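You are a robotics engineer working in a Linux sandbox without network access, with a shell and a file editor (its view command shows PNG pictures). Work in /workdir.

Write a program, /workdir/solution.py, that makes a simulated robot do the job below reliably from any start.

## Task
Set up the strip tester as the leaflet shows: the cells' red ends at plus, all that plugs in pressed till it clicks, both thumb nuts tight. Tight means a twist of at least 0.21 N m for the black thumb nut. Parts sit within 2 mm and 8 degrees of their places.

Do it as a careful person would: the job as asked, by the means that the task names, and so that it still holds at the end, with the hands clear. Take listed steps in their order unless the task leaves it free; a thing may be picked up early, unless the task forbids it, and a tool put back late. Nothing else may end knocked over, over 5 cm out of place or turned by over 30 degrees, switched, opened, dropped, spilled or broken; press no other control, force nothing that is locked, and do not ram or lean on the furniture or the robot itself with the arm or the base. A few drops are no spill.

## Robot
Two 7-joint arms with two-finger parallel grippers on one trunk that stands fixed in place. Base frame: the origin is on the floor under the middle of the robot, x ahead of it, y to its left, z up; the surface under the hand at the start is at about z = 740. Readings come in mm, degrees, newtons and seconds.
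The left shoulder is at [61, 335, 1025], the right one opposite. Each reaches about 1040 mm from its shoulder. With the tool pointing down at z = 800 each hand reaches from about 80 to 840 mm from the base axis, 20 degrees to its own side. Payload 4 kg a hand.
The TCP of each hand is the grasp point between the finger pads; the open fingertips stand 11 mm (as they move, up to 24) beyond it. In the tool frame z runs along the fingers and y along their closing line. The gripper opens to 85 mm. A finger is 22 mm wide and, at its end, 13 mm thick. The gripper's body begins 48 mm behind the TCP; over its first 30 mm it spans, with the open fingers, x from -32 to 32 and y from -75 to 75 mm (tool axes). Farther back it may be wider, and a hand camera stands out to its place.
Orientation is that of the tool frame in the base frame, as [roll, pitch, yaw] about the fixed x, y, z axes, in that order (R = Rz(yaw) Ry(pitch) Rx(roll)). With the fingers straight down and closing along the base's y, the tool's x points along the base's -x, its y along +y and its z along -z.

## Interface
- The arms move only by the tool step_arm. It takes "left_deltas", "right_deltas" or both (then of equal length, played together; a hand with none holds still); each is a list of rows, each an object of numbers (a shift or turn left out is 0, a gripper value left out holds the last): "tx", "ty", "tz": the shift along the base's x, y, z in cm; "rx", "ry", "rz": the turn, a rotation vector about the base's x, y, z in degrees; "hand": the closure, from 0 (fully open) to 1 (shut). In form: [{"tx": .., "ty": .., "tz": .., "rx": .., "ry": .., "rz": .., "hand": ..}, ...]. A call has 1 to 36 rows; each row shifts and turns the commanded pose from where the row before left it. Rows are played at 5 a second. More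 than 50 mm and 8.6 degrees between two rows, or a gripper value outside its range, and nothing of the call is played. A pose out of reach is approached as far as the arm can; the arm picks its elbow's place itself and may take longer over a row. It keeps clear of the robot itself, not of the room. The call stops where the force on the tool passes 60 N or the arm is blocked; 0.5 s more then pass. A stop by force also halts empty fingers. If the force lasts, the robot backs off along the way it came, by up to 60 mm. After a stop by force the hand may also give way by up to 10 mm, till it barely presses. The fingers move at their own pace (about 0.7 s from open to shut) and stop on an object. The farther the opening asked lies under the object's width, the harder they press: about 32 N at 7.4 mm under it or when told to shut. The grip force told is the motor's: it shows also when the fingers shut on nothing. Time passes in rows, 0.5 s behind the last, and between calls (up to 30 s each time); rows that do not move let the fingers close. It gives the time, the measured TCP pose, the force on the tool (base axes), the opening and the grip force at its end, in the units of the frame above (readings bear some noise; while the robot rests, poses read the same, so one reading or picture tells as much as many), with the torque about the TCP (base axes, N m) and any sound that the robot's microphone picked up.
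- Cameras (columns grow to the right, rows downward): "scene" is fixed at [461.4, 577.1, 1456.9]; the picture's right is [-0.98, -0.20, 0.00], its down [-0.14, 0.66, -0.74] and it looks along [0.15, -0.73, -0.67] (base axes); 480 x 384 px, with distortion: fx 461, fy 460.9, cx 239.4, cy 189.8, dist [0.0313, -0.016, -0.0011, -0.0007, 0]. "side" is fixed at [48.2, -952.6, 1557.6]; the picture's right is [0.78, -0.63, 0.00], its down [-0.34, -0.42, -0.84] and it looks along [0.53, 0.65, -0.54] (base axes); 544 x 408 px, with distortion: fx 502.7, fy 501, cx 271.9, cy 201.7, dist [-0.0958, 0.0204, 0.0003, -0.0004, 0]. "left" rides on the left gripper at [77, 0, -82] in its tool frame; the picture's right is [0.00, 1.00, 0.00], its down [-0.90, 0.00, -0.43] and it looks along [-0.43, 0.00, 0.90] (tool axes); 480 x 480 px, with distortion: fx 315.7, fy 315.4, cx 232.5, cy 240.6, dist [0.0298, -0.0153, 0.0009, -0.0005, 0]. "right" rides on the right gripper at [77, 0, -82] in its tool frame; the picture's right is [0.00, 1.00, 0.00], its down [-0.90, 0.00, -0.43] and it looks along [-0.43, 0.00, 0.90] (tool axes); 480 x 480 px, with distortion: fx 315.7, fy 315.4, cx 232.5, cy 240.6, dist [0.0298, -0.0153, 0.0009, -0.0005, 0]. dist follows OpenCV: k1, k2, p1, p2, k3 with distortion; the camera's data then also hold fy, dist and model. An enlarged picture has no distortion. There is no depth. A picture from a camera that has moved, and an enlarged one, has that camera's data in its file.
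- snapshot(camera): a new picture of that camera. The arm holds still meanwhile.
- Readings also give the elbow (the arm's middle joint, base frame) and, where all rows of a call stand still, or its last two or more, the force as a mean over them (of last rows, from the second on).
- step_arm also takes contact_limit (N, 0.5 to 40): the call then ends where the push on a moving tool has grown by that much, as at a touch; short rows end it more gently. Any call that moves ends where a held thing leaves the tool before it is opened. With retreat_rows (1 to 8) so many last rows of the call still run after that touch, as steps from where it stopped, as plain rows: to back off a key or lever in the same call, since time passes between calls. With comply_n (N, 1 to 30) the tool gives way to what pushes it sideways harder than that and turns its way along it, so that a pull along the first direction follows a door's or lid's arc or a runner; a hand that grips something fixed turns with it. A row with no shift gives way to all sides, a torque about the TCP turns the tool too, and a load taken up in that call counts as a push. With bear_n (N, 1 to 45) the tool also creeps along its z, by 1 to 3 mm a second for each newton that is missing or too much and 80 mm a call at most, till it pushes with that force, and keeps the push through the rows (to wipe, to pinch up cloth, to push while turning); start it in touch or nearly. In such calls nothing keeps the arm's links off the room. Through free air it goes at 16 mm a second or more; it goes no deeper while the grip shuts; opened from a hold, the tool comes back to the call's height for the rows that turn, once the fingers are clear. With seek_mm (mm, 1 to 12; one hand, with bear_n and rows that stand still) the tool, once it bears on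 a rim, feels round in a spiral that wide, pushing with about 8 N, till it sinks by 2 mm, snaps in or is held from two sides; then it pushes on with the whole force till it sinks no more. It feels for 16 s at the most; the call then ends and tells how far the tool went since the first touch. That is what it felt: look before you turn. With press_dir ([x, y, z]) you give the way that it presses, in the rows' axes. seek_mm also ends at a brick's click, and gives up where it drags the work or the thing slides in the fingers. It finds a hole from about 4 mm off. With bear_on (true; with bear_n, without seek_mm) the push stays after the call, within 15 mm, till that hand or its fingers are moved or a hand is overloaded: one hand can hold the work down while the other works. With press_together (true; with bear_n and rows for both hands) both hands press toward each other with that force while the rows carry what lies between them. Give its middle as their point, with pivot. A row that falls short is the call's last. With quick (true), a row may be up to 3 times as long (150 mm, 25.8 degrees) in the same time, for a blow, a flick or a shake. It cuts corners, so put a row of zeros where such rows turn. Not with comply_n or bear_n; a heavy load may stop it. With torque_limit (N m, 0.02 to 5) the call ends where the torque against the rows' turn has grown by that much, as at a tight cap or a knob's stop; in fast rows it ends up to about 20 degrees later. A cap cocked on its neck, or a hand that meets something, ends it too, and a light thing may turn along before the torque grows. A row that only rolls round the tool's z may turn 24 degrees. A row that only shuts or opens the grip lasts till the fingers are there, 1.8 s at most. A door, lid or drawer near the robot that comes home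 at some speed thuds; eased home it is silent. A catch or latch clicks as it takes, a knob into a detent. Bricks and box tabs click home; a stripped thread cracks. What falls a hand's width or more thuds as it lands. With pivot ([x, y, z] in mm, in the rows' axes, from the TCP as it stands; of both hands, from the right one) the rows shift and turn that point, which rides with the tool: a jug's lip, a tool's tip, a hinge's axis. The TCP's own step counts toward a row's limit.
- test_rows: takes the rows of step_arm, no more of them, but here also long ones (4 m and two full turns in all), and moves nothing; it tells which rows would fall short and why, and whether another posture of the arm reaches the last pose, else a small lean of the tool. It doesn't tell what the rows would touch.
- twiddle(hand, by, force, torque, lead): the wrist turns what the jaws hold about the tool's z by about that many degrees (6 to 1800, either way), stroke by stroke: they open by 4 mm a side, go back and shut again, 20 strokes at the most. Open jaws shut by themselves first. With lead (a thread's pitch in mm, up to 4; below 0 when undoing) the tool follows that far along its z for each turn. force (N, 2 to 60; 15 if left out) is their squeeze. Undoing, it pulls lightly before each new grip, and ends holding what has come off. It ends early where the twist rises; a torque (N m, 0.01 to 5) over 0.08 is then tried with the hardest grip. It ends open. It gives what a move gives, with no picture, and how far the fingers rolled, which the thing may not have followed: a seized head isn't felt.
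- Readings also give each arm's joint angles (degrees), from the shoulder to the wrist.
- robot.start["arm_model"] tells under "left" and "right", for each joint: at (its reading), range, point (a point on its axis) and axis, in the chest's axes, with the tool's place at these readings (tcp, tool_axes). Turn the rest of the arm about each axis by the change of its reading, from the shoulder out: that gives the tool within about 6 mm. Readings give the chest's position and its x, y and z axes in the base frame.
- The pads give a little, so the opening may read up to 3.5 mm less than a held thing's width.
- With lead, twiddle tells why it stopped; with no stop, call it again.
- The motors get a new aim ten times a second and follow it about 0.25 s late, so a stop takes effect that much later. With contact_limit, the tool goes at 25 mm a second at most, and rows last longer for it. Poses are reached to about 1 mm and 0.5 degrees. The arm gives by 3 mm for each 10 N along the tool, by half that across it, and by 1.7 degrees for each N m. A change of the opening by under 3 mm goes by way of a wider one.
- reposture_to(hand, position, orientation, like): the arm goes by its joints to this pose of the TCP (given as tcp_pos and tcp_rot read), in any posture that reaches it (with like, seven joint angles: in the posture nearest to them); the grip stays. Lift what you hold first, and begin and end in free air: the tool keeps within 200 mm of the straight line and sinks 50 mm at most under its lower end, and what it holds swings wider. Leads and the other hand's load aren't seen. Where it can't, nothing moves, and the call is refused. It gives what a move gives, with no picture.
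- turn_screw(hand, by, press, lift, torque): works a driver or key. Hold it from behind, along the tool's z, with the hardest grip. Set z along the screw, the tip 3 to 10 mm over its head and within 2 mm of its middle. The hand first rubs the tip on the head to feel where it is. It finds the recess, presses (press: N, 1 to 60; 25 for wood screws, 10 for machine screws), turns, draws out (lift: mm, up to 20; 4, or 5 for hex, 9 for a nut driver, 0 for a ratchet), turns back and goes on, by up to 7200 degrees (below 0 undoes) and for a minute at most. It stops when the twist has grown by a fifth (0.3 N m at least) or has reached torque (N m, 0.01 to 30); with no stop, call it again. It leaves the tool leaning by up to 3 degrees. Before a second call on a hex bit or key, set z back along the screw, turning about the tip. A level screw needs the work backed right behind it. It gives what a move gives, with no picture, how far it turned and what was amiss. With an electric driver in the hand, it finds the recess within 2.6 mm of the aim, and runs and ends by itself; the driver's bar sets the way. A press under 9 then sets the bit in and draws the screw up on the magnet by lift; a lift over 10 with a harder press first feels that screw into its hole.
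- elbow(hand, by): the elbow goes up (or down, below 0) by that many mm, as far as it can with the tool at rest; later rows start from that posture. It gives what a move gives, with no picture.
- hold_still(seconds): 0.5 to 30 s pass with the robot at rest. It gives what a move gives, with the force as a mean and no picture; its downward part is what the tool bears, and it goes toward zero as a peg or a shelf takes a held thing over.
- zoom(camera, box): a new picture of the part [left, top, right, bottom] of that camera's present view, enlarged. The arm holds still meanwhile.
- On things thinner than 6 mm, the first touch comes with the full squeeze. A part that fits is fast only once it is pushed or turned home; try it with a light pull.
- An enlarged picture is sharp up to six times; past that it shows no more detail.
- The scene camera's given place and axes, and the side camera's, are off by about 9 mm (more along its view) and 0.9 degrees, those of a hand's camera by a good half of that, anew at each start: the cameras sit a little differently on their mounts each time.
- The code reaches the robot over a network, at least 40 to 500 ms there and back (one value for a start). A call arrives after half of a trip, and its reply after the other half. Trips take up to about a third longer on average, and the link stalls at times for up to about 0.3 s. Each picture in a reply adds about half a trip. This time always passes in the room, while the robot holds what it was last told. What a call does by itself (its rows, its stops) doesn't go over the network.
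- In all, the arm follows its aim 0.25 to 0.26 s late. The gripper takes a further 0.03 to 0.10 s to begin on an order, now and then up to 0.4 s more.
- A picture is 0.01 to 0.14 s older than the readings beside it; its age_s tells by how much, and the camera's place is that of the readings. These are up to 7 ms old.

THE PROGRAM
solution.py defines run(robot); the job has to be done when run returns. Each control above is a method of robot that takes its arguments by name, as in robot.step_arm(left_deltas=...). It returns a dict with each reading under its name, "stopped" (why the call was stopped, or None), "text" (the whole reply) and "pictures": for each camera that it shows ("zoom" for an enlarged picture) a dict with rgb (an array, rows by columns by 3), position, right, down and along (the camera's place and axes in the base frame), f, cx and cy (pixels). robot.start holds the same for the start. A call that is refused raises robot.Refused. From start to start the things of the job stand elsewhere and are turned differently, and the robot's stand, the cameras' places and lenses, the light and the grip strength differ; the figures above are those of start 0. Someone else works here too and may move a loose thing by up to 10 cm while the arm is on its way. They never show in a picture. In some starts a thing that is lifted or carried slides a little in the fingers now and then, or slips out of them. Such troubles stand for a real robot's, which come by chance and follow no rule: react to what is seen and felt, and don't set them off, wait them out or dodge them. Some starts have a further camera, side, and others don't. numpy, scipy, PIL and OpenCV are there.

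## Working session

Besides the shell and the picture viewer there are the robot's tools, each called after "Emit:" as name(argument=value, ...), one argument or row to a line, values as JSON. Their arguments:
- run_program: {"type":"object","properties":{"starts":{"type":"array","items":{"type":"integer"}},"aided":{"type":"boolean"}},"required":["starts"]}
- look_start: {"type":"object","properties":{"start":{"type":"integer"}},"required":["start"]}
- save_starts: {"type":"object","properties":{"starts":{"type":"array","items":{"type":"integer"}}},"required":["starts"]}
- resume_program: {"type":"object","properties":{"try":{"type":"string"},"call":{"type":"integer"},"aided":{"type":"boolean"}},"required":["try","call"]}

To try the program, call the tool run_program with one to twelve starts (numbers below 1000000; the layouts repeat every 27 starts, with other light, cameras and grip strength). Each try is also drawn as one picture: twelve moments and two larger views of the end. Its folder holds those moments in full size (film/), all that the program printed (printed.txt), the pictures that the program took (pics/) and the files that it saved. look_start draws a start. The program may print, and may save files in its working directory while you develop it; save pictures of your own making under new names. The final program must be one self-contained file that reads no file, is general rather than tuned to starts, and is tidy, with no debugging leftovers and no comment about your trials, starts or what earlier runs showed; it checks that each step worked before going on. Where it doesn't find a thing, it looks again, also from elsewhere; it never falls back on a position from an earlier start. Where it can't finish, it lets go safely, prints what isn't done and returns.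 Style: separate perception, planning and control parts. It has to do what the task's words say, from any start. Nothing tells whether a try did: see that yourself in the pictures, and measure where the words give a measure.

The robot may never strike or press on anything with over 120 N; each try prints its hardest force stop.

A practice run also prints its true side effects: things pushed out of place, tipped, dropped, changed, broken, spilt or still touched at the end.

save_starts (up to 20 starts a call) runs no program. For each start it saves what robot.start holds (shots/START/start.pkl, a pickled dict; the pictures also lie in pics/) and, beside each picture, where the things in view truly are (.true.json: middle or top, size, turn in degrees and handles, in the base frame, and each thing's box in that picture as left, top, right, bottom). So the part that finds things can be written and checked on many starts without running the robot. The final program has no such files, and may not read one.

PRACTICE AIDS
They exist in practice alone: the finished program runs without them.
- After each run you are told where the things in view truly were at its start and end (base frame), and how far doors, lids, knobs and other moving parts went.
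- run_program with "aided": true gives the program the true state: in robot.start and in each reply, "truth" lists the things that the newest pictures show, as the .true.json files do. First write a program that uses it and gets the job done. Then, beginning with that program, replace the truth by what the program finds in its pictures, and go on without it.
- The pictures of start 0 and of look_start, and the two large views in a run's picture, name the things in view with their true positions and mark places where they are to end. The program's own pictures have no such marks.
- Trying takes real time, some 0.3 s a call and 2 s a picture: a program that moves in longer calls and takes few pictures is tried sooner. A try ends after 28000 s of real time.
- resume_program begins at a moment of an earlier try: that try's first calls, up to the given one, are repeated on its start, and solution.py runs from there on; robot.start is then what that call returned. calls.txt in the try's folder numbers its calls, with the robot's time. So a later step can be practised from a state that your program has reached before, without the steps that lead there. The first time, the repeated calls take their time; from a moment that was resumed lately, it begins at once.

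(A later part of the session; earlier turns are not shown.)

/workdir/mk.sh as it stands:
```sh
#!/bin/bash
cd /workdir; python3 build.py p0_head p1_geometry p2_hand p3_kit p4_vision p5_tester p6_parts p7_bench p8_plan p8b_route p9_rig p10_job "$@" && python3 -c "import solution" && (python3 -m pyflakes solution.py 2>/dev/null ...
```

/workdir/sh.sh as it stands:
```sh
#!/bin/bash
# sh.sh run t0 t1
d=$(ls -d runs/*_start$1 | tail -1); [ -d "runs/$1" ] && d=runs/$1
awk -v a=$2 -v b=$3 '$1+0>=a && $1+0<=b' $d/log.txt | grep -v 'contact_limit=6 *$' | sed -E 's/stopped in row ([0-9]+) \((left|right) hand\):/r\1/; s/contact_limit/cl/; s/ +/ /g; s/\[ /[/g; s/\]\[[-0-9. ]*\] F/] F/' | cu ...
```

```bash
cd /workdir && cat src/p6_parts.py; cat dev.py; export OMP_NUM_THREADS=1 OPENBLAS_NUM_THREADS=1; sed -i 's/for a in arms.values():a.home=/for a in arms.values():a.shunned=[];a.home=/' t_bench.py; ./mk.sh x_debug; (timeout 280 python3 t_plan.py 6 4 > /tmp/a.txt 2>&1 & timeout 280 python3 t_plan.py 1 11 > /tmp/b.txt 2>&1; wait); cat /tmp/a.txt /tmp/b.txt
```

```text
FOUND = 0.3


def white_balance(views, tester):
    """Take the colour of the tester's deck as white for each hand's camera."""
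    bare = tester.apply(level_grid(np.arange(-22, 12, 4), np.arange(-125, 126, 10), 0).reshape(-1, 3))
    for arm in dict.fromkeys(view.arm for view in views):
        samples = [v.sample(v.rgb, v.project(bare))[v.shows(bare)] for v in views if v.arm is arm]
        arm.white = np.median(np.vstack(samples), 0).astype(np.float32)


class Levels:
    """Edges and colours of several views, laid over each other on level planes.

    Only what really lies at a plane's height comes out sharp on it.
    """

    BINS = 8

    def __init__(self, views, centre, half, cell=1.5):
        self.cell = cell
        self.xs, self.ys = (c + np.arange(-int(h / cell), int(h / cell) + 1) * cell for c, h in zip(centre, half))
        self.base = TABLE + 15
        self.flat = [self.flatten(view) for view in views]
        self.cache = {}

    def flatten(self, view):
        """The view's edge directions, colours and cover on the base plane."""
        grid = level_grid(self.xs, self.ys, self.base)
        pixels, eye = view.project(grid), view.pose.p
        cover = view.sample(view.clear, pixels, cv2.INTER_NEAREST) * (angle_between(grid - eye, -UP) < 56)
        cover = cv2.erode(cover.astype(np.float32), np.ones((5, 5)))
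        blur = 0.45 * self.cell * view.focal[0] / (eye[2] - self.base)
        colours = view.sample(cv2.GaussianBlur(view.colours, (0, 0), blur), pixels)
        channels = cv2.transform(colours, np.float32([[1 / 3, 1 / 3, 1 / 3], [1, -1, 0], [0.5, 0.5, -1]]))
        dx, dy = cv2.Sobel(channels, -1, 0, 1, scale=0.25), cv2.Sobel(channels, -1, 1, 0, scale=0.25)
        xx, yy, xy = (cv2.transform(p, np.ones((1, 3), np.float32)) for p in (dx * dx, dy * dy, dx * dy))
        contrast = np.sqrt(xx + yy) / (channels[..., 0] + 0.25) + 1e-6
        strength = contrast / (contrast + 0.06) * (contrast / cv2.dilate(contrast, np.ones((3, 3))))
        weight = strength / (xx + yy + 1e-9)
        return eye, np.dstack([(xx - yy) * weight, 2 * xy * weight, colours, np.ones_like(xx)]) * cover[..., None]

    def remember(self, key, make):
        if key not in self.cache:
            self.cache[key] = make()
        return self.cache[key]

    def plane(self, z):
        def make():
            total = 0.0
            for eye, image in self.flat:
                zoom = (eye[2] - self.base) / (eye[2] - z)
                row, column = (eye[:2] - [self.xs[0], self.ys[0]]) / self.cell * (1 - zoom)
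                total = total + cv2.warpAffine(image, np.array([[zoom, 0, column], [0, zoom, row]]), image.shape[1::-1],
                                               flags=cv2.INTER_LINEAR | cv2.WARP_INVERSE_MAP)
            return total[..., :2] / (total[..., 5:] + 0.3), total[..., 2:5] / (total[..., 5:] + 1e-3)
        return self.remember(z, make)

    def edges(self, z, direction):
        """How strongly an edge runs near each cell, across the direction of that bin, from 0 to 100."""
        def make():
            angle = 2 * np.pi * direction / self.BINS
            response = self.plane(z)[0] @ np.float32([np.cos(angle), np.sin(angle)])
            return (100 * (response + cv2.dilate(response, np.ones((3, 3)))) / 2).astype(np.int16)
        return self.remember((z, direction), make)

    def tint(self, z, tint):
        """How well the colours near each cell fit a tint, from 0 to 100."""
        def make():
            field, colours = self.plane(z)
            likeness = tint.likeness(cv2.blur(colours, (3, 3)))
            if tint.printed:
                likeness *= np.minimum(cv2.blur(np.linalg.norm(field, axis=2), (9, 9)) / tint.printed, 1) ** 2
            return (100 * likeness).astype(np.int16)
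        return self.remember((z, tint), make)

    def mean(self, maps, points):
        """For every cell, the mean of the maps at the points' offsets from it, from 0 to 1."""
        total = np.zeros((len(self.xs), len(self.ys)), np.int16)
        for image, shift in zip(maps, np.round(points[:, :2] / self.cell).astype(int)):
            target, source = (tuple(slice(max(-k, 0), max(n - max(k, 0), 0)) for k, n in zip(s, total.shape)) for s in (shift, -shift))
            total[target] += image[source]
        return total * np.float32(0.01 / len(points))

    def match(self, kind, pose, index):
        """How well a part in this pose fits when its middle is moved over each cell; index picks its edges."""
        def level(point):
            return 3 * round(point[2] / 3)

        score = 1.0
        for group in index:
            points, along = pose.apply(kind.shape.points[group]), kind.shape.tangents[group] @ pose.R.T
            bins = np.round(np.arctan2(along[:, 0], -along[:, 1]) / np.pi * self.BINS).astype(int) % self.BINS
            score = score * np.maximum(self.mean([self.edges(level(p), b) for p, b in zip(points, bins)], points), 0)
        score = np.sqrt(score)
        for tint, points in kind.tints:
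            points = pose.apply(points)
            score *= 0.1 + 0.9 * self.mean([self.tint(level(p), tint) for p in points], points)
        return score

    def candidates(self, kind, rests, count):
        """The likeliest poses of such a part, as (score, pose)."""
        shape, poses = kind.shape, []
        best, which = np.zeros((2, len(self.xs), len(self.ys)), np.float32)
        for rest in rests:
            index = shape.visible_edges(rest.local(rest.apply(shape.centre) + 3000 * UP))[0]
            along = np.abs(shape.tangents[index] @ rest.R.T)
            groups = [index[(along.argmax(1) == axis) & (along[:, 2] < 0.6)] for axis in (0, 1)]
            groups = [group[np.linspace(0, len(group) - 1, 20).astype(int)] for group in groups]
            alike = [Pose(R=rest.R @ R @ rest.R.T) for R in kind.turns.R]
            period = min([p.heading % 360 for p in alike if p.tilt < 1 and abs(p.heading) > 1] + [360])
            for heading in np.linspace(0, period, int(period / min(15, 280 / shape.radius) + 0.9), endpoint=False):
                poses.append(Pose(R=about_z(heading)) @ rest)
                score = self.match(kind, poses[-1], groups)
                np.copyto(which, len(poses) - 1, where=score > best)
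                np.maximum(best, score, out=best)
        apart = np.ones((int(max(12, shape.radius / 3) / self.cell) | 1,) * 2)
        peaks = np.argwhere((best == cv2.dilate(best, apart)) & (best > 0.12))
        peaks = peaks[np.argsort(-best[tuple(peaks.T)])[:count]]
        return [(best[i, j], poses[int(which[i, j])].shifted([self.xs[i], self.ys[j], 0])) for i, j in peaks]


class Part:
    """A thing of some kind, with its pose in the base frame."""

    def __init__(self, kind, pose, score=1.0):
        self.kind, self.pose, self.score = kind, pose, score
        self.certain = False

    @property
    def centre(self):
        return self.pose.apply(self.kind.shape.centre)

    @property
    def corners(self):
        return self.pose.apply(self.kind.shape.corners)

    def tops(self):
        """Points on its upper surface, one over each whole millimetre of x and y."""
        points = []
        for solid in self.kind.shape.solids:
            corners = self.pose.apply(solid.corners)
            x, y = np.meshgrid(*[np.arange(int(c.min()) - 2, c.max() + 2) for c in corners.T[:2]])
            points.append(np.c_[x.ravel(), y.ravel(), solid.top(self.pose, x, y).ravel()])
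        return np.vstack(points).astype(np.float32)

    @property
    def placed(self):
        return self.kind.shape, self.pose

    def overlaps(self, other):
        if np.linalg.norm(self.centre - other.centre) > self.kind.shape.radius + other.kind.shape.radius:
            return False
        return any(a.kind.shape.distance(a.pose.local(b.pose.apply(b.kind.core))).min() < -1.5
                   for a, b in ((self, other), (other, self)))


def views_of(part, views, most=6):
    """The views that show most of a part from not too far aside."""
    corners = part.pose.apply(part.kind.core)
    ranked = [(view.shows(corners).mean() * np.cos(np.radians(angle_between(view.pose.p - part.centre, UP))), view) for view in views]
    return [view for merit, view in sorted(ranked, key=lambda pair: -pair[0])[:most] if merit > 0.35]


def colour_fit(part, views):
    """How well the pictures show the part's colours where it should be, from 0 to 1."""
    fit = 1.0
    for tint, points in part.kind.tints:
        points = part.pose.apply(points)
        colours = [view.sample(cv2.blur(view.colours, (3, 3)), view.project(points))[view.shows(points)] for view in views]
        fit *= tint.likeness(np.vstack(colours)).sum() / max(sum(map(len, colours)), 1)
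    return fit


def refit(part, views, blockers, spread, reaches, axes=np.eye(3)):
    """The part as the views show it near its supposed pose, scored by its edges and colours."""
    shape = part.kind.shape
    part = Part(part.kind, fit_pose(shape, part.pose, views, spread, reaches, axes, blockers))
    part.score = edge_support(shape, part.pose, views, blockers, 0.7)[0] * (0.3 + 0.7 * colour_fit(part, views))
    return part


def settle(part, views, blockers):
    """Refine a rough pose from several views and score it. A part that lies nearly flat is laid flat."""
    kind, views = part.kind, views_of(part, views)
    if len(views) < 2:
        return Part(kind, part.pose, 0.0)
    propped = kind.perches or part.corners[:, 2].min() > TABLE + 2
    free = [4, 4, 4, 8, 8, 8] if propped else [3, 3, 1, 2, 2, 8]
    pose = fit_pose(kind.shape, part.pose, views, free, (4, 3, 2, 1.5) if propped else (2, 1.5), blockers=blockers)
    flat = laid_flat(kind, pose)
    return refit(Part(kind, flat or pose), views, blockers, [2, 2, 0, 0, 0, 4] if flat else free, (1.2, 1))


def laid_flat(kind, pose):
    """The nearest pose in which the part rests level on the table, or None if it is not close to one."""
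    centre = pose.apply(kind.shape.centre)
    for rest in [kind.upright, *kind.tumbles]:
        ups = (kind.turns.R @ rest.R[2]) @ pose.R.T
        up = ups[ups[:, 2].argmax()]
        lift = rest.apply(kind.shape.centre)[2] - centre[2]
        if abs(lift) < 2.0 and np.radians(angle_between(up, UP)) * kind.shape.radius < 2.0:
            return pose.swung(turn_between(up, UP), centre).raised(lift)
    return None


class Held(Part):
    """A part between the pads, with its pose in the tool's frame and the width that is held."""

    def __init__(self, kind, pose, score=1.0):
        alike = pose @ kind.turns
        self.pinch = max(kind.pinches, key=lambda pinch: np.abs(alike.R[:, 1, pinch.axis]).max())
        self.width = (self.pinch.high - self.pinch.low)[self.pinch.axis]
        super().__init__(kind, alike[np.round(np.abs(alike.R[:, 1, self.pinch.axis]), 4).argmax()], score)

    def squared(self):
        """The same, once the pads have squared and centred it."""
        axis, middle = self.pose.R[:, self.pinch.axis], self.pose.apply((self.pinch.low + self.pinch.high) / 2)
        return Held(self.kind, self.pose.swung(turn_between(axis, [0, np.sign(axis[1]), 0]), middle).shifted([0, -middle[1], 0]))


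def seen_in_hand(kind, view, guesses):
    """The held part, with its pose in the tool's frame, from a view and guesses of that pose."""
    tool, fits = view.tool, []
    for guess in guesses:
        pose = fit_pose(kind.shape, tool @ guess, [view], [1, 0.3, 0.6, 0.5, 2, 0.5], (1.5, 1, 0.7), tool.R)
        fits.append(Held(kind, tool.inverse() @ pose, edge_support(kind.shape, pose, [view], (), 0.7)[0]))
    return max(fits, key=lambda held: held.score)


def find_parts(views, centre, half, wanted, known, rests=lambda kind: [kind.upright] + kind.perches):
    """Look in a region for the wanted numbers of parts, by kind, apart from the known things.

    rests gives for a kind the poses, but for place and heading, in which to look for it.
    """
    levels, found = Levels(views, centre, half), []
    blockers = [thing.placed for thing in known if thing.kind is TESTER]
    for kind, count in wanted.items():
        rough = levels.candidates(kind, rests(kind), 40)
        rough = [(score, pose) for score, pose in rough if not any(map(Part(kind, pose).overlaps, known))][:count + 3]
        found += [settle(Part(kind, pose), views, blockers) for score, pose in rough
                  if score > 0.55 * rough[min(count, len(rough)) - 1][0]]
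    parts = []
    for part in sorted(found, key=lambda p: -p.score):
        room = sum(p.kind is part.kind for p in parts) < wanted[part.kind]
        if room and part.score > FOUND and not any(part.overlaps(other) for other in parts + known):
            parts.append(part)
    return parts


def fallen(kind):
    """The poses in which a part may lie on the table after a fall."""
    return [kind.upright, *kind.tumbles, *kind.perches]


def stranded(kind):
    """The poses in which a part may lie on a holder or on the tester after a fall."""
    return [rest.raised(lift) for lift in (5, 12, 35, 42, 49, 57, 66, 75) for rest in fallen(kind)]
import pickle,json,glob,time,os
for _p in os.environ.get('PARTS','p0_head p1_geometry p2_hand p3_kit p4_vision p5_tester p6_parts p7_bench p8_plan p8b_route p9_rig p10_job').split(): exec(compile(open(f'src/{_p}.py').read(),f'src/{_p}.py','exec'))
from montage import montage
np.set_printoptions(suppress=True,precision=2,linewidth=170)
TESTERS={int(k):v for k,v in json.load(open('tester.json')).items()}
def load_survey(d):
    s=int(d.split('start')[-1].strip('/'))%27;st=pickle.load(open(f'shots/{s}/start.pkl','rb'));arms={n:Arm(n,st) for n in('left','right')}
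    L=pickle.load(open(d+'/log.pkl','rb'));V=[]
    for l in L:
        v=View(l['pic'],arms[l['hand']]);v.tag=l['tag'];v.l=l;v.opening=l.get('w',85);v.reading=Pose(l['p'],l['R']);V.append(v)
    return s,st,arms,V
def overlay(v,items,z=1,gamma=.75,crop=None):
    im=cv2.resize((255*(v.rgb[:,:,::-1]/255.)**gamma).astype('u1'),None,fx=z,fy=z,interpolation=cv2.INTER_CUBIC).copy()
    for sh,pose in items:
        e=Edges(v,sh,pose).search(1);m=e.matched(.5)
        for u,k in zip(e.pixels,m): cv2.circle(im,(int((u[0]+.5)*z*16-8),int((u[1]+.5)*z*16-8)),12,(0,255,255) if k else (255,0,255),-1,cv2.LINE_AA,4)
    return im

def ortho(v,z,x0,x1,y0,y1,cell=1.,img=None):
    g=level_grid(np.arange(x1,x0,-cell),np.arange(y1,y0,-cell),z);px=v.project(g)
    o=v.sample(v.rgb if img is None else img,px);return o*(v.sample(v.clear,px,cv2.INTER_NEAREST)>0)[...,None]
def grid_on(o,x0,x1,y0,y1,cell=1.,step=50):
    o=np.ascontiguousarray(o)
    for x in range(int(x0//step+1)*step,int(x1),step): r=int((x1-x)/cell);o[r,::4]=(0,255,255);cv2.putText(o,str(x),(2,r-2),0,.45,(0,255,255),1)
    for y in range(int(y0//step+1)*step,int(y1),step): c=int((y1-y)/cell);o[::4,c]=(0,255,255);cv2.putText(o,str(y),(c+2,12),0,.45,(0,255,255),1)
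    return o
def fit_dims(make,x0,pose,views,spread,reaches=(3,2,1.5,1,.7,.5),pspread=(5,5,0,0,0,5),blockers=()):
    """make(x)->Shape with fixed topology; numeric dims fit through edge offsets"""
    x=np.array(x0,float);spread=np.array(spread,float)
    for reach in reaches:
        sh=make(x);pose=fit_pose(sh,pose,views,pspread,(reach,),blockers=blockers)
        E=[Edges(v,sh,pose,blockers).search(reach) for v in views]
        r=np.concatenate([(e.offset/e.scale)[e.found] for e in E]);J=[]
        for k in range(len(x)):
            s2=make(x+.02*np.eye(len(x))[k]);col=[]
            for e in E:
                P=e.local[e.found]
                if len(s2.points)==len(sh.points):
                    i=np.array([np.argmin(abs(sh.points-p).sum(1)) for p in P],int);Q=s2.points[i]
                else: Q=P
                col.append(((e.view.project(pose.apply(Q))-e.pixels[e.found])*e.across[e.found]).sum(1)/e.scale[e.found]/.02)
            J.append(np.concatenate(col))
        for k in range(6):
            if pspread[k]: J.append(np.concatenate([((e.view.project(pose.nudged(.02*np.eye(6)[k]).apply(e.local[e.found]))-e.pixels[e.found])*e.across[e.found]).sum(1)/e.scale[e.found]/.02 for e in E]))
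        J=np.array(J).T;sp=np.r_[spread,[p for p in pspread if p]];d=np.zeros(len(sp))
        for _ in range(5):
            w=1/(1+((r-J@d)/(.4*reach))**2)**2
            d=np.linalg.solve(J.T@(J*w[:,None])+np.diag(sp**-2.),J.T@(w*r))
        x+=d[:len(x)];st=np.zeros(6);st[np.array(pspread)>0]=d[len(x):];pose=pose.nudged(st)
    return x,pose,np.median(abs(r))
def crop(v,items,P,rad,out=300):
    u=v.project(np.array(P,float));r=rad*v.scale(np.array(P,float));z=out/2/r
    im=cv2.warpAffine((255*(v.rgb[:,:,::-1]/255.)**.75).astype('u1'),np.array([[z,0,out/2-z*u[0]],[0,z,out/2-z*u[1]]]),(out,out),flags=cv2.INTER_CUBIC)
    for sh,pose in items:
        e=Edges(v,sh,pose).search(1);m=e.matched(.5)
        for q,k in zip((e.pixels-u)*z+out/2,m): cv2.circle(im,(int(q[0]*16),int(q[1]*16)),14,(0,255,255) if k else (255,0,255),-1,cv2.LINE_AA,4)
    return im
layout 6 [ 475. -140.]: bloR1.4/0°w30 bloR1.6/0°w30 bloR1.9/10°w30 bloR2.0/10°w30 bloR3.7/20°w30 bloR3.5/20°w30 stoR0.4/0°w48 stoR0.5/10°w48 strR2.1/10°w34 sleR0.1/0°w17 sleR0.9/20°w17 plaR1.1/4°w48 nutR0.5/10°w28 nutR0.6/0°w28 celR4.9/7°w14 celR5.1/11°w14 fusR5.2/0°w12 relR0.3/10°w28 lamR0.7/0°w19 lamR1.2/10°w19 61 s
layout 4 [625.  10.]: bloL1.4/0°w30 bloL1.4/0°w30 bloL1.5/0°w30 bloL1.4/0°w30 bloL1.7/0°w30 bloL2.7/0°w30 stoL0.6/10°w48 stoL0.6/0°w48 strL1.1/0°w34 sleL0.5/0°w17 sleR0.7/0°w17 plaR1.2/10°w48 nutR0.3/0°w28 nutR0.8/10°w28 celR1.8/5°w14 celR2.2/7°w14 fusR0.8/0°w24 relR0.3/0°w28 lamR1.3/0°w19 lamR0.6/0°w19 49 s
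layout 1 [725. 110.]: bloL3.7/20°w30 bloL4.0/10°w30 bloL3.5/10°w30 bloL3.3/10°w30 bloL3.5/10°w30 bloL4.9/20°w30 stoL1.2/10°w48 stoL3.9/20°w48 strL3.1/10°w34 sleL0.7/10°w17 sleR2.7/30°w17 plaL3.3/20°w48 nutR1.6/20°w28 [put2 q0.5 tip0 lean50]nutR71.2/50°w28 celL5.2/24°w14 celL4.8/15°w14 fusL1.2/0°w24 relR1.4/20°w28 lamL1.3/0°w19 lamL1.1/10°w19 52 s
layout 11 [725. -90.]: bloR3.7/20°w30 bloR3.8/20°w30 bloR3.3/10°w30 bloR3.0/10°w30 bloR3.2/10°w30 bloR*8.8/10°w18 bloR2.3/10°w30 stoR1.7/20°w48 [put1 q1.4 tip0 lean40]stoL*22.2/40°w56 stoR2.6/30°w48 strR3.6/11°w34 sleR0.7/10°w17 sleL2.5/30°w17 plaR2.4/20°w48 nutR0.4/10°w28 nutR0.9/20°w28 celR1.3/5°w14 celR3.0/7°w14 fusR0.6/0°w24 relR0.3/0°w28 lamR0.7/0°w19 lamR0.7/0°w19 49 s
```

Emit:
run_program(
  starts=[114,121,126,132],
)

```text
start 114: the program ran to its end; ended at 567 s after 223 calls; force stops 0; side effects: none; picture: runs/017_start114/film.png
truly, at the start (base frame, mm): white end stop middle [433.0, 72.0, 756.0], turned 7.0 degrees; spacer sleeve middle [536.0, -378.0, 756.0], turned -110.0 degrees; white end stop middle [542.0, 81.0, 756.0], turned 173.0 degrees; spacer sleeve middle [263.0, -216.0, 756.0], turned -22.0 degrees; sample strip middle [335.0, -215.0, 755.0], turned -90.0 degrees; clear press plate middle [335.0, 0.0, 756.0], turned -90.0 degrees; brown probe block middle [300.0, 150.0, 752.0], turned -105.0 degrees; brown probe block middle [241.0, 36.0, 752.0], turned -3.0 degrees; brown probe block middle [442.0, 175.0, 752.0], turned -99.0 degrees; brown probe block middle [256.0, -175.0, 752.0], turned -63.0 degrees; brown probe block middle [405.0, 133.0, 752.0], turned 97.0 degrees; brown probe block middle [266.0, -281.0, 752.0], turned -102.0 degrees; black thumb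 nut middle [565.0, -300.0, 747.0], turned -37.0 degrees; black thumb nut middle [410.0, -392.0, 747.0], turned -153.0 degrees; teal round cell middle [300.0, -355.0, 751.0], turned -90.0 degrees; teal round cell middle [350.0, -355.0, 751.0], turned -90.0 degrees
truly, at the end (base frame, mm): white end stop middle [510.0, -210.0, 790.0], turned -90.0 degrees; spacer sleeve middle [509.0, -36.0, 790.0], turned -76.0 degrees; white end stop middle [509.0, -71.0, 790.0], turned 90.0 degrees; spacer sleeve middle [509.0, -244.0, 790.0], turned -123.0 degrees; sample strip middle [510.0, -141.0, 803.0], turned -90.0 degrees; clear press plate middle [467.0, -93.0, 794.0], turned -90.0 degrees; brown probe block middle [509.0, -151.0, 788.0], turned -90.0 degrees; brown probe block middle [509.0, -88.0, 788.0], turned -90.0 degrees; brown probe block middle [509.0, -130.0, 788.0], turned -90.0 degrees; brown probe block middle [509.0, -172.0, 788.0], turned 90.0 degrees; brown probe block middle [509.0, -109.0, 788.0], turned 90.0 degrees; brown probe block middle [509.0, -193.0, 788.0], turned 90.0 degrees; black thumb nut middle [565.0, -300.0, 747.0], turned -37.0 degrees; black thumb nut middle [410.0, -392.0, 747.0], turned -153.0 degrees; teal round cell middle [300.0, -355.0, 751.0], turned -90.0 degrees; teal round cell middle [350.0, -355.0, 751.0], turned -90.0 degrees
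Stopped: no way to fit a press plate was found.
done [6, 2, 1, 2, 0, 0, 0, 0, 0] t 567.0

start 121: the program ran to its end; ended at 968 s after 379 calls; force stops 0; side effects: none; picture: runs/017_start121/film.png
truly, at the start (base frame, mm): white end stop middle [744.0, 214.0, 756.0], turned -111.0 degrees; spacer sleeve middle [574.0, -308.0, 756.0], turned -56.0 degrees; white end stop middle [661.0, 234.0, 756.0], turned -28.0 degrees; spacer sleeve middle [674.0, -343.0, 756.0], turned 78.0 degrees; sample strip middle [536.0, -73.0, 755.0], turned -90.0 degrees; clear press plate middle [535.0, 150.0, 756.0], turned -90.0 degrees; brown probe block middle [812.0, 307.0, 752.0], turned 109.0 degrees; brown probe block middle [594.0, 223.0, 752.0], turned 113.0 degrees; brown probe block middle [442.0, 250.0, 752.0], turned 137.0 degrees; brown probe block middle [614.0, 173.0, 752.0], turned -76.0 degrees; brown probe block middle [616.0, 303.0, 752.0], turned 19.0 degrees; brown probe block middle [444.0, -144.0, 752.0], turned -81.0 degrees; black thumb nut middle [746.0, -153.0, 747.0], turned -53.0 degrees; black thumb nut middle [759.0, -279.0, 747.0], turned -151.0 degrees; teal round cell middle [485.0, -286.0, 747.0], turned 172.0 degrees; teal round cell middle [701.0, -235.0, 747.0], turned 132.0 degrees
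truly, at the end (base frame, mm): white end stop middle [710.0, 79.0, 790.0], turned 90.0 degrees; spacer sleeve middle [709.0, -95.0, 790.0], turned -97.0 degrees; white end stop middle [709.0, -60.0, 790.0], turned -90.0 degrees; spacer sleeve middle [709.0, 113.0, 790.0], turned 121.0 degrees; sample strip middle [710.0, 10.0, 803.0], turned -90.0 degrees; clear press plate middle [709.0, 10.0, 811.0], turned -90.0 degrees; brown probe block middle [709.0, -43.0, 788.0], turned 90.0 degrees; brown probe block middle [709.0, -22.0, 788.0], turned 90.0 degrees; brown probe block middle [709.0, 62.0, 788.0], turned 90.0 degrees; brown probe block middle [709.0, 20.0, 788.0], turned -90.0 degrees; brown probe block middle [709.0, 41.0, 788.0], turned -90.0 degrees; brown probe block middle [709.0, -1.0, 788.0], turned -90.0 degrees; black thumb nut middle [709.0, 114.0, 822.0], turned -112.0 degrees; black thumb nut middle [709.0, -94.0, 822.0], turned -155.0 degrees; teal round cell middle [631.0, 48.0, 784.0], turned -90.0 degrees; teal round cell middle [631.0, 114.0, 785.0], turned -90.0 degrees
done [6, 2, 1, 2, 1, 2, 2, 2, 2] t 967.9

start 126: the program ran to its end; ended at 631 s after 279 calls; force stops 0; side effects: none; picture: runs/017_start126/film.png
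truly, at the start (base frame, mm): white end stop middle [645.0, 361.0, 756.0], turned -21.0 degrees; spacer sleeve middle [671.0, -155.0, 756.0], turned 179.0 degrees; white end stop middle [688.0, 281.0, 756.0], turned -134.0 degrees; spacer sleeve middle [534.0, 141.0, 756.0], turned 67.0 degrees; sample strip middle [514.0, 15.0, 745.0], turned -88.0 degrees; clear press plate middle [485.0, 250.0, 756.0], turned -90.0 degrees; brown probe block middle [365.0, 226.0, 752.0], turned -105.0 degrees; brown probe block middle [589.0, 345.0, 752.0], turned -102.0 degrees; brown probe block middle [409.0, 270.0, 752.0], turned 106.0 degrees; brown probe block middle [689.0, 423.0, 752.0], turned 133.0 degrees; brown probe block middle [588.0, 457.0, 752.0], turned -101.0 degrees; brown probe block middle [481.0, 400.0, 752.0], turned -66.0 degrees; black thumb nut middle [660.0, -105.0, 747.0], turned -158.0 degrees; black thumb nut middle [752.0, -184.0, 747.0], turned -96.0 degrees; teal round cell middle [381.0, -80.0, 747.0], turned 131.0 degrees; teal round cell middle [501.0, -198.0, 747.0], turned 166.0 degrees
truly, at the end (base frame, mm): white end stop middle [658.0, 41.0, 790.0], turned -90.0 degrees; spacer sleeve middle [671.0, -155.0, 756.0], turned 179.0 degrees; white end stop middle [659.0, 179.0, 790.0], turned 90.0 degrees; spacer sleeve middle [534.0, 141.0, 756.0], turned 67.0 degrees; sample strip middle [514.0, 15.0, 745.0], turned -88.0 degrees; clear press plate middle [485.0, 250.0, 756.0], turned -90.0 degrees; brown probe block middle [659.0, 141.0, 788.0], turned 90.0 degrees; brown probe block middle [659.0, 162.0, 788.0], turned 90.0 degrees; brown probe block middle [659.0, 120.0, 788.0], turned 90.0 degrees; brown probe block middle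 [659.0, 78.0, 788.0], turned 90.0 degrees; brown probe block middle [659.0, 57.0, 788.0], turned -90.0 degrees; brown probe block middle [659.0, 99.0, 788.0], turned -90.0 degrees; black thumb nut middle [660.0, -105.0, 747.0], turned -158.0 degrees; black thumb nut middle [752.0, -184.0, 747.0], turned -96.0 degrees; teal round cell middle [381.0, -80.0, 747.0], turned 131.0 degrees; teal round cell middle [501.0, -198.0, 747.0], turned 166.0 degrees
Stopped: a sample strip could not be fitted.
done [6, 2, 0, 0, 0, 0, 0, 0, 0] t 631.2

start 132: the program ran to its end; ended at 985 s after 363 calls; force stops 0; side effects: none; picture: runs/017_start132/film.png
truly, at the start (base frame, mm): white end stop middle [537.0, 270.0, 756.0], turned -134.0 degrees; spacer sleeve middle [768.0, -177.0, 756.0], turned -69.0 degrees; white end stop middle [510.0, 368.0, 756.0], turned -20.0 degrees; spacer sleeve middle [369.0, 47.0, 756.0], turned 136.0 degrees; sample strip middle [435.0, -15.0, 755.0], turned -90.0 degrees; clear press plate middle [435.0, 200.0, 756.0], turned -90.0 degrees; brown probe block middle [333.0, 255.0, 752.0], turned 157.0 degrees; brown probe block middle [565.0, 373.0, 752.0], turned 104.0 degrees; brown probe block middle [352.0, 348.0, 752.0], turned -6.0 degrees; brown probe block middle [602.0, 244.0, 752.0], turned 21.0 degrees; brown probe block middle [328.0, 200.0, 752.0], turned 85.0 degrees; brown probe block middle [327.0, -177.0, 752.0], turned -15.0 degrees; black thumb nut middle [674.0, -140.0, 747.0], turned 135.0 degrees; black thumb nut middle [758.0, -233.0, 747.0], turned -28.0 degrees; teal round cell middle [451.0, -112.0, 747.0], turned -177.0 degrees; teal round cell middle [553.0, -166.0, 747.0], turned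 -116.0 degrees
truly, at the end (base frame, mm): white end stop middle [537.0, 270.0, 756.0], turned -134.0 degrees; spacer sleeve middle [768.0, -177.0, 756.0], turned -69.0 degrees; white end stop middle [510.0, 368.0, 756.0], turned -20.0 degrees; spacer sleeve middle [369.0, 47.0, 756.0], turned 136.0 degrees; sample strip middle [435.0, -15.0, 755.0], turned -90.0 degrees; clear press plate middle [435.0, 200.0, 756.0], turned -90.0 degrees; brown probe block middle [609.0, 28.0, 788.0], turned -90.0 degrees; brown probe block middle [609.0, 7.0, 788.0], turned 90.0 degrees; brown probe block middle [357.0, -12.0, 749.0], turned -120.0 degrees; brown probe block middle [609.0, 92.0, 788.0], turned 91.0 degrees; brown probe block middle [609.0, 50.0, 788.0], turned -90.0 degrees; brown probe block middle [609.0, 71.0, 788.0], turned 90.0 degrees; black thumb nut middle [674.0, -140.0, 747.0], turned 135.0 degrees; black thumb nut middle [758.0, -233.0, 747.0], turned -28.0 degrees; teal round cell middle [451.0, -112.0, 747.0], turned -177.0 degrees; teal round cell middle [553.0, -166.0, 747.0], turned -116.0 degrees
Stopped: a probe block could not be fitted.
done [5, 0, 0, 0, 0, 0, 0, 0, 0] t 984.6
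```

```bash
cd /workdir && grep -n "TAKE\|FIT\|SEARCH\|RESCAN\|plan" runs/017_start114/log.txt | tail -12 | cut -c1-200; ./sh.sh 114 400 570 200 | cut -c1-200 | head -70
```

```text
243: 452.5 plan 4.7s
244: 452.5 TAKE <move 0.0 R <spacer sleeve [ 535.2 -378.2  756.5] t0 h-4 s0.72> pick [ 537.8 -370.6  773.9] y71 l[0 0] w17 to [509.3 -36.1 790.5] fit>
252: 469.5 FIT R <spacer sleeve [ 7.7  0.1 17.5] t180 h180 s1.00> [509.3 -36.1 790.5]
262: 486.3 plan 2.1s
263: 486.3 TAKE <move 0.8 R <spacer sleeve [ 263.1 -216.9  756.5] t0 h-4 s0.64> pick [ 270.0 -215.5  775.8] y-169 l[-20  -4] w17 to [ 509.2 -244.1  790.5] fit>
271: 502.1 FIT R <spacer sleeve [-0.6 -0.0 20.6] t160 h-0 s1.00> [ 509.2 -244.1  790.5]
281: 520.3 plan 2.6s
282: 520.3 TAKE <move 0.9 R <press plate [334.7  -0.2 755.2] t3 h90 s0.81> pick [333.8  -0.1 770.1] y-90 l[3 0] w48 to [ 509.2 -140.1  807.0] fit>
290: 539.2 FIT R <press plate [ 1.2  0.4 15.3] t180 h0 s1.00> [ 509.2 -140.1  807.0]
293: 542.4   SEARCH press plate [ 467.8 -110.2  877.6]
294: 542.4    RESCAN [ 467.8 -110.2  877.6]
304: 558.2 plan 1.3s
 402.0 . travel R 12 [541.1 80.3 854.8] y173 l[0 0] e [-1.2 -0.1 -0.5] 0.3 F [0.8 0.1 -0.3] T [3 -1 0] w66.5/0 sw0 41,53,2,58,-2,69,-46 
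 402.0 ~ sight end stop v43 s1.00 c1.00 [-0.0 0.4 -0.0][-0.0 -0.0 -0.0]
 404.6 . travel R 4 [542.3 80.5 799.7] y173 l[0 0] e [0.0 -0.4 -0.3] 0.2 F [0.5 0.5 0.5] T [0 1 -2] w66.5/0 sw1 41,57,2,60,-2,63,-46 
 406.8 . slide R 6 [541.4 81.2 770.4] y173 l[0 0] e [-0.9 0.3 0.1] 0.2 F [-0.1 -0.5 -0.6] T [-2 1 3] w66.5/0 sw1 cl=5 
 408.8 . take R 1 [541.6 80.8 770.4] y173 l[0 0] e [-0.3 -0.2 0.1] 0.4 F [0.1 0.2 -0.4] T [2 -1 0] w47.7/41 sw0 
 410.6 . slide R 4 [541.8 81.3 798.7] y173 l[0 0] e [0.0 0.4 0.3] 0.3 F [-0.5 0.4 -0.4] T [0 -3 -2] w47.7/42 sw1 
 410.6 take -> <end stop [0.7 -0.1 14.4] t180 h-180 s1.00>
 410.6 FIT R <end stop [0.7 -0.1 14.4] t180 h-180 s1.00> [509.3 -70.1 774.0]
 415.9 . travel R 20 [509.1 -69.9 833.1] y90 l[0 0] e [-0.2 -0.5 -0.1] 0.3 F [-0.2 0.0 -1.8] T [0 -1 -1] w47.7/41 sw13 42,42,21,89,-18,52,-105 
 415.9 ~ inhand end stop v44 s0.97 n1 [-0.3 0.1 0.3][-0.1 0.6 0.2]
 415.9 INSERT R end stop [509.3 -69.9 804.7]
 419.9 . insert R 11 [509.3 -70.6 804.7] y90 l[0 1] e [-0.0 -0.7 3.0] 0.3 F [0.6 0.4 -0.1] T [-1 -1 -3] w47.7/41 sw13 cl=4 STOP:r11 TOUCH
 419.9 insert -> True
 422.2 . release R 4 [509.0 -70.8 820.0] y90 l[0 1] e [-0.2 -0.2 0.3] 0.5 F [0.5 0.1 0.9] T [0 -1 1] w66.4/0 sw13 
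 424.9 . travel R 7 [509.2 -68.9 889.4] y90 l[0 1] e [-0.0 1.8 -0.3] 0.2 F [0.5 0.3 -0.4] T [-1 0 -1] w66.4/0 sw13 43,37,22,86,-16,60,-106 
 424.9 ~ sight end stop v45 s0.98 c1.00 [0.1 -0.2 -0.0][0.0 -0.0 0.1]
 424.9 fit -> True
 424.9 plan 4.9s
 424.9 TAKE <move 2.4 R <sample strip [335.3 -215.5 754.9] t1 h-90 s0.77> pick [335.1 -211.6 776.4] y90 l[0 -10] w34 to [509.2 -140.1 800.0] fit>
 433.4 . travel R 7 [332.8 -201.4 859.4] y90 l[1 -10] e [-1.8 -0.5 -1.0] 0.3 F [-0.9 -0.2 -0.8] T [0 1 4] w52.4/0 sw11 58,21,30,126,-2,40,-117 
 433.4 ~ sight sample strip v46 s0.87 c1.00 [-0.1 0.7 -0.0][-0.0 0.0 0.1]
 436.0 . travel R 3 [334.1 -211.4 800.6] y90 l[0 -10] e [-0.7 -0.5 -0.8] 0.3 F [0.1 0.1 0.3] T [1 -1 0] w52.4/0 sw12 52,30,26,130,-8,28,-112 
 437.9 . slide R 5 [336.0 -211.2 776.6] y90 l[0 -10] e [1.0 -0.3 0.2] 0.3 F [0.8 0.4 -0.1] T [-1 1 0] w52.4/0 sw12 cl=5 
 439.4 . take R 1 [335.7 -210.2 777.4] y90 l[0 -11] e [0.3 0.8 0.9] 0.5 F [-0.4 0.8 0.7] T [6 -3 -1] w34.0/42 sw13 
 441.2 . slide R 4 [335.4 -210.9 804.7] y90 l[0 -11] e [-0.1 -0.2 -0.1] 0.2 F [0.6 -0.1 -0.9] T [1 1 1] w34.0/42 sw12 
 441.2 take -> <sample strip [0.4 0.7 23.0] t170 h-0 s1.00>
 441.2 FIT R <sample strip [0.4 0.7 23.0] t170 h-0 s1.00> [509.2 -140.1 800.0]
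 445.0 . travel R 12 [509.6 -135.3 839.5] y90 l[0 -10] e [0.4 0.3 0.3] 0.3 F [-0.1 0.6 0.1] T [4 1 2] w34.0/42 sw17 46,42,27,90,-10,55,-108 
 445.0 ~ inhand sample strip v47 s0.89 n1 [-0.2 -0.1 0.6][-0.2 0.2 -0.1]
 445.0 INSERT R sample strip [509.1 -135.8 825.8]
 448.2 . insert R 7 [509.3 -136.1 825.5] y90 l[0 -10] e [0.2 -0.3 2.7] 0.1 F [-0.9 0.3 0.0] T [2 0 -1] w34.0/42 sw17 cl=4 STOP:r7 TOUCH
 448.2 insert -> True
 450.2 . release R 4 [509.8 -136.2 841.1] y90 l[0 -10] e [0.6 -0.1 0.6] 0.1 F [-0.3 0.4 0.5] T [1 1 -2] w51.7/0 sw17 
 452.5 . travel R 5 [508.7 -125.3 910.1] y90 l[0 -10] e [-0.1 -0.1 0.2] 0.1 F [-0.1 0.5 0.1] T [2 -3 1] w51.7/0 sw17 47,37,29,85,-8,66,-109 
 452.5 ~ sight sample strip v48 s0.85 c1.00 [0.3 0.5 -0.0][-0.0 0.0 0.1]
 452.5 fit -> True
 452.5 plan 4.7s
 452.5 TAKE <move 0.0 R <spacer sleeve [535.2 -378.2 756.5] t0 h-4 s0.72> pick [537.8 -370.6 773.9] y71 l[0 0] w17 to [509.3 -36.1 790.5] fit>
 461.1 . travel R 8 [537.2 -371.2 859.0] y72 l[0 0] e [-0.6 -0.6 0.1] 0.4 F [0.0 0.6 -0.1] T [2 -1 2] w34.9/0 sw16 13,36,28,96,-21,53,-85 
 461.1 ~ sight spacer sleeve v49 s0.87 c1.00 [0.2 -0.3 0.0][0.0 -0.0 0.0]
 463.8 . travel R 4 [538.1 -370.8 806.2] y71 l[0 0] e [0.1 0.1 -0.0] 0.2 F [-0.2 -0.8 -0.1] T [1 0 -1] w34.9/0 sw15 11,41,26,99,-24,46,-83 
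 466.1 . slide R 7 [538.0 -371.4 773.5] y71 l[0 0] e [-0.0 -0.5 -0.4] 0.4 F [0.4 -0.8 0.4] T [-1 -1 -2] w34.9/0 sw15 cl=5 
 467.7 . take R 1 [538.0 -371.2 774.0] y71 l[0 0] e [-0.0 -0.1 0.3] 0.4 F [-0.1 0.0 -0.9] T [-2 -4 1] w17.3/42 sw15 
 469.5 . slide R 4 [538.2 -370.5 801.6] y71 l[0 0] e [0.2 0.6 -0.2] 0.2 F [0.9 -0.1 0.5] T [0 -2 -2] w17.3/42 sw16 
 469.5 take -> <spacer sleeve [7.7 0.1 17.5] t180 h180 s1.00>
 469.5 FIT R <spacer sleeve [7.7 0.1 17.5] t180 h180 s1.00> [509.3 -36.1 790.5]
 474.3 . travel R 17 [507.3 -29.2 873.0] y105 l[0 0] e [0.0 -0.5 0.0] 0.3 F [-0.3 0.3 0.0] T [-2 3 1] w17.3/42 sw11 45,41,19,82,-14,60,-98 
 474.3 ~ inhand spacer sleeve v50 s0.91 n1 [0.8 -0.1 -0.0][-0.0 0.3 0.0]
 474.3 INSERT R spacer sleeve [507.0 -28.0 808.0]
 481.6 . insert R 27 [507.3 -28.2 808.1] y105 l[0 0] e [0.3 -0.2 3.1] 0.2 F [0.3 -1.4 0.1] T [2 -1 1] w17.3/42 sw11 cl=4 STOP:r27 TOUCH
 481.6 insert -> True
 483.9 . release R 5 [506.6 -27.9 837.6] y105 l[0 0] e [-0.7 0.3 0.3] 0.1 F [0.4 0.5 0.3] T [0 4 -1] w35.3/0 sw12 
 486.3 . travel R 5 [506.8 -27.5 892.9] y105 l[0 0] e [-0.2 0.6 -0.1] 0.4 F [-0.6 0.7 0.4] T [-2 1 -1] w35.3/0 sw12 45,39,20,81,-14,62,-98 
 486.3 ~ sight spacer sleeve v51 s0.87 c1.00 [0.2 0.1 0.0][0.0 -0.0 0.0]
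 486.3 fit -> True
 486.3 plan 2.1s
 486.3 TAKE <move 0.8 R <spacer sleeve [263.1 -216.9 756.5] t0 h-4 s0.64> pick [270.0 -215.5 775.8] y-169 l[-20 -4] w17 to [509.2 -244.1 790.5] fit>
 493.6 . travel R 15 [288.8 -211.4 856.0] y-169 l[-20 -4] e [-1.3 -0.0 -1.2] 0.2 F [0.9 0.8 0.4] T [1 2 -1] w35.3/0 sw3 19,26,-4,120,-3,54,-10 
 493.6 ~ sight spacer sleeve v52 s0.93 c1.00 [0.2 0.2 0.0][0.0 0.0 -0.7]
 496.4 . travel R 4 [270.7 -214.7 805.7] y-169 l[-20 -4] e [0.5 0.6 -0.3] 0.2 F [-0.5 0.4 0.1] T [1 -2 0] w35.3/0 sw4 20,31,-4,125,-3,43,-11 
 498.9 . slide R 7 [270.7 -215.2 775.7] y-169 l[-20 -4] e [0.5 0.1 -0.1] 0.3 F [-0.5 -0.8 0.7] T [3 -1 6] w35.3/0 sw4 cl=5 
 500.4 . take R 1 [270.8 -215.2 775.6] y-169 l[-20 -4] e [0.4 0.1 -0.2] 0.1 F [-0.1 0.7 0.3] T [3 -2 -1] w17.2/41 sw4 
 502.1 . slide R 4 [271.2 -215.0 803.7] y-169 l[-20 -4] e [0.6 0.3 0.0] 0.1 F [-0.4 -0.4 -0.3] T [0 -1 1] w17.2/42 sw4 
 502.1 take -> <spacer sleeve [-0.6 -0.0 20.6] t160 h-0 s1.00>
 502.1 FIT R <spacer sleeve [-0.6 -0.0 20.6] t160 h-0 s1.00> [509.2 -244.1 790.5]
 508.5 . travel R 25 [509.0 -253.5 874.7] y90 l[0 20] e [-0.2 -1.8 0.1] 0.4 F [-0.1 0.2 0.1] T [-2 3 6] w17.2/42 sw6 5,32,14,102,-35,54,-60 
 508.5 ~ inhand spacer sleeve v53 s0.95 n1 [0.6 -0.1 -0.1][0.1 -0.7 -0.0]
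 508.5 INSERT R spacer sleeve [509.2 -250.9 809.8]
 515.7 . insert R 27 [509.1 -251.3 809.8] y90 l[0 19] e [-0.1 -0.4 3.0] 0.4 F [0.0 -0.4 1.1] T [1 -2 0] w17.2/42 sw6 cl=4 STOP:r27 TOUCH
 515.7 insert -> True
```

```bash
cd /workdir && ./sh.sh 114 520 570 230; echo; grep -n "TAKE\|FIT\|SEARCH\|RESCAN\|SET_DOWN\|->" runs/017_start126/log.txt | awk '$2+0>420' | cut -c1-170 | head -30
```

```text
 520.3 . travel R 5 [508.7 -271.0 891.2] y90 l[0 20] e [-0.5 -0.2 -0.2] 0.3 F [0.0 0.3 -0.2] T [-4 2 -2] w35.5/0 sw7 5,31,15,100,-32,58,-62 
 520.3 ~ sight spacer sleeve v54 s0.89 c1.00 [0.1 -0.5 0.0][0.0 0.0 -0.1]
 520.3 fit -> True
 520.3 plan 2.6s
 520.3 TAKE <move 0.9 R <press plate [334.7 -0.2 755.2] t3 h90 s0.81> pick [333.8 -0.1 770.1] y-90 l[3 0] w48 to [509.2 -140.1 807.0] fit>
 530.5 . travel R 27 [330.2 -0.1 854.0] y-90 l[3 0] e [-0.3 -0.2 -1.0] 0.3 F [-0.4 -0.4 0.2] T [2 -1 3] w66.4/0 sw12 38,31,-20,108,19,43,20 
 530.5 ~ sight press plate v55 s0.95 c1.00 [0.4 0.3 -0.0][-0.0 0.0 -0.1]
 533.2 . travel R 4 [332.3 -0.2 794.6] y-90 l[3 0] e [-0.6 -0.3 -0.5] 0.3 F [0.5 -0.3 1.0] T [2 -1 2] w66.4/0 sw11 41,37,-17,111,23,34,16 
 535.3 . slide R 5 [333.9 -0.8 770.6] y-90 l[3 0] e [-0.4 -0.9 0.5] 0.3 F [0.2 0.4 -0.9] T [-3 -2 1] w66.4/0 sw10 cl=5 
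 537.4 . take R 1 [333.8 -1.1 770.5] y-90 l[3 0] e [-0.3 -0.9 0.2] 0.3 F [-0.9 0.8 0.4] T [5 0 -1] w48.2/41 sw10 
 539.2 . slide R 4 [334.3 0.4 798.5] y-90 l[3 0] e [0.3 1.0 0.1] 0.2 F [-0.4 0.0 -0.7] T [-2 1 5] w48.2/42 sw11 
 539.2 take -> <press plate [1.2 0.4 15.3] t180 h0 s1.00>
 539.2 FIT R <press plate [1.2 0.4 15.3] t180 h0 s1.00> [509.2 -140.1 807.0]
 542.4 . travel R 13 [467.8 -110.2 877.6] y-90 l[1 0] e [-41.4 31.2 19.3] 1.1 F [2.1 -3.5 -0.7] T [40 25 -1] w0.0/32 sw15 14,33,-22,98,16,52,47 STOP:r9 the held thing left the tool; the commanded pose is now the measured one
 542.4 SET_DOWN R <press plate [1.2 -0.0 15.3] t180 h0 s1.00>
 542.4 SEARCH press plate [467.8 -110.2 877.6]
 542.4 RESCAN [467.8 -110.2 877.6]
 546.2 . travel R 11 [424.4 -179.6 946.2] y-140 l[12 21] e [-1.8 3.4 0.5] 0.4 F [-0.3 -0.4 0.0] T [0 0 -1] w85.1/0 sw8 -17,12,-29,122,-23,34,48 
 551.5 . travel R 16 [428.7 -131.3 958.2] y-40 l[10 6] e [-0.8 -0.1 -0.5] 0.2 F [-0.7 -1.4 0.3] T [-1 5 0] w85.1/0 sw14 -5,17,-41,110,17,46,96 
 554.6 . travel R 6 [465.6 -109.1 962.2] y-60 l[0 0] e [-1.7 0.2 -1.1] 0.1 F [0.1 0.3 0.6] T [-3 0 0] w85.1/0 sw18 7,29,-33,89,17,67,77 
 558.2 . travel R 8 [489.4 -147.9 958.4] y-100 l[-6 11] e [-0.2 -1.2 -0.5] 0.3 F [-0.2 0.6 0.3] T [0 3 -1] w85.1/0 sw16 -2,30,-27,88,1,66,58 
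 558.2 find v56+4 3.4s <press plate [338.6 -184.4 752.0] t28 h-92 s0.30>
 558.2 rescan -> None
 558.2 search -> None
 558.2 set_down -> None
 558.2 fit -> False
 558.2 plan 1.3s
 567.0 . travel R 10 [379.4 -470.5 1029.9] y-70 l[0 0] e [-0.6 -0.5 -0.1] 0.1 F [-0.8 0.1 -0.4] T [1 1 -1] w85.1/0 sw6 -44,8,-23,102,3,71,130 

252: 422.8   rescan -> None
253: 422.8  search -> None
254: 422.8 take -> None
256: 422.8 TAKE <move 89.3 R <sample strip [514.4  15.1 745.1] t11 h-88 s0.73> pick [515.8 -25.2 766.7] y92 l[0 1] w35 to [402.0 172.0 740.0] STAGE>
262: 444.0  SEARCH sample strip [514.4  15.1 745.1]
263: 444.0   RESCAN [514.4  15.1 745.1]
269: 454.8   rescan -> None
270: 454.8  search -> None
271: 454.8 take -> None
273: 454.8 TAKE <move 91.7 R <sample strip [514.5  15.0 744.5] t11 h-88 s0.76> pick [516.3 -35.2 766.6] y-88 l[0 1] w35 to [402.0 172.0 740.0] STAGE>
279: 473.6  SEARCH sample strip [514.5  15.0 744.5]
280: 473.6   RESCAN [514.5  15.0 744.5]
286: 483.4   rescan -> None
287: 483.4  search -> None
288: 483.4 take -> None
290: 483.4 TAKE <move 92.8 L <sample strip [514.2  15.1 745.4] t11 h-88 s0.73> pick [515.9 -35.1 766.6] y-88 l[0 1] w35 to [402.0 172.0 740.0] STAGE>
297: 508.3  SEARCH sample strip [514.2  15.1 745.4]
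298: 508.3   RESCAN [514.2  15.1 745.4]
304: 521.8   rescan -> None
305: 521.8  search -> None
306: 521.8 take -> None
308: 521.8 TAKE <move 92.8 L <sample strip [514.6  15.0 744.6] t11 h-88 s0.73> pick [516.3 -35.2 766.6] y92 l[0 1] w35 to [402.0 172.0 740.0] STAGE>
314: 541.2  SEARCH sample strip [514.6  15.0 744.6]
315: 541.2   RESCAN [514.6  15.0 744.6]
321: 551.3   rescan -> None
322: 551.3  search -> None
323: 551.3 take -> None
325: 551.3 TAKE <move 95.9 R <sample strip [514.5  15.0 744.9] t11 h-88 s0.73> pick [515.8 -25.2 766.7] y92 l[0 1] w35 to [402.0 172.0 740.0] STAGE>
332: 576.0  SEARCH sample strip [514.5  15.0 744.9]
333: 576.0   RESCAN [514.5  15.0 744.9]
```

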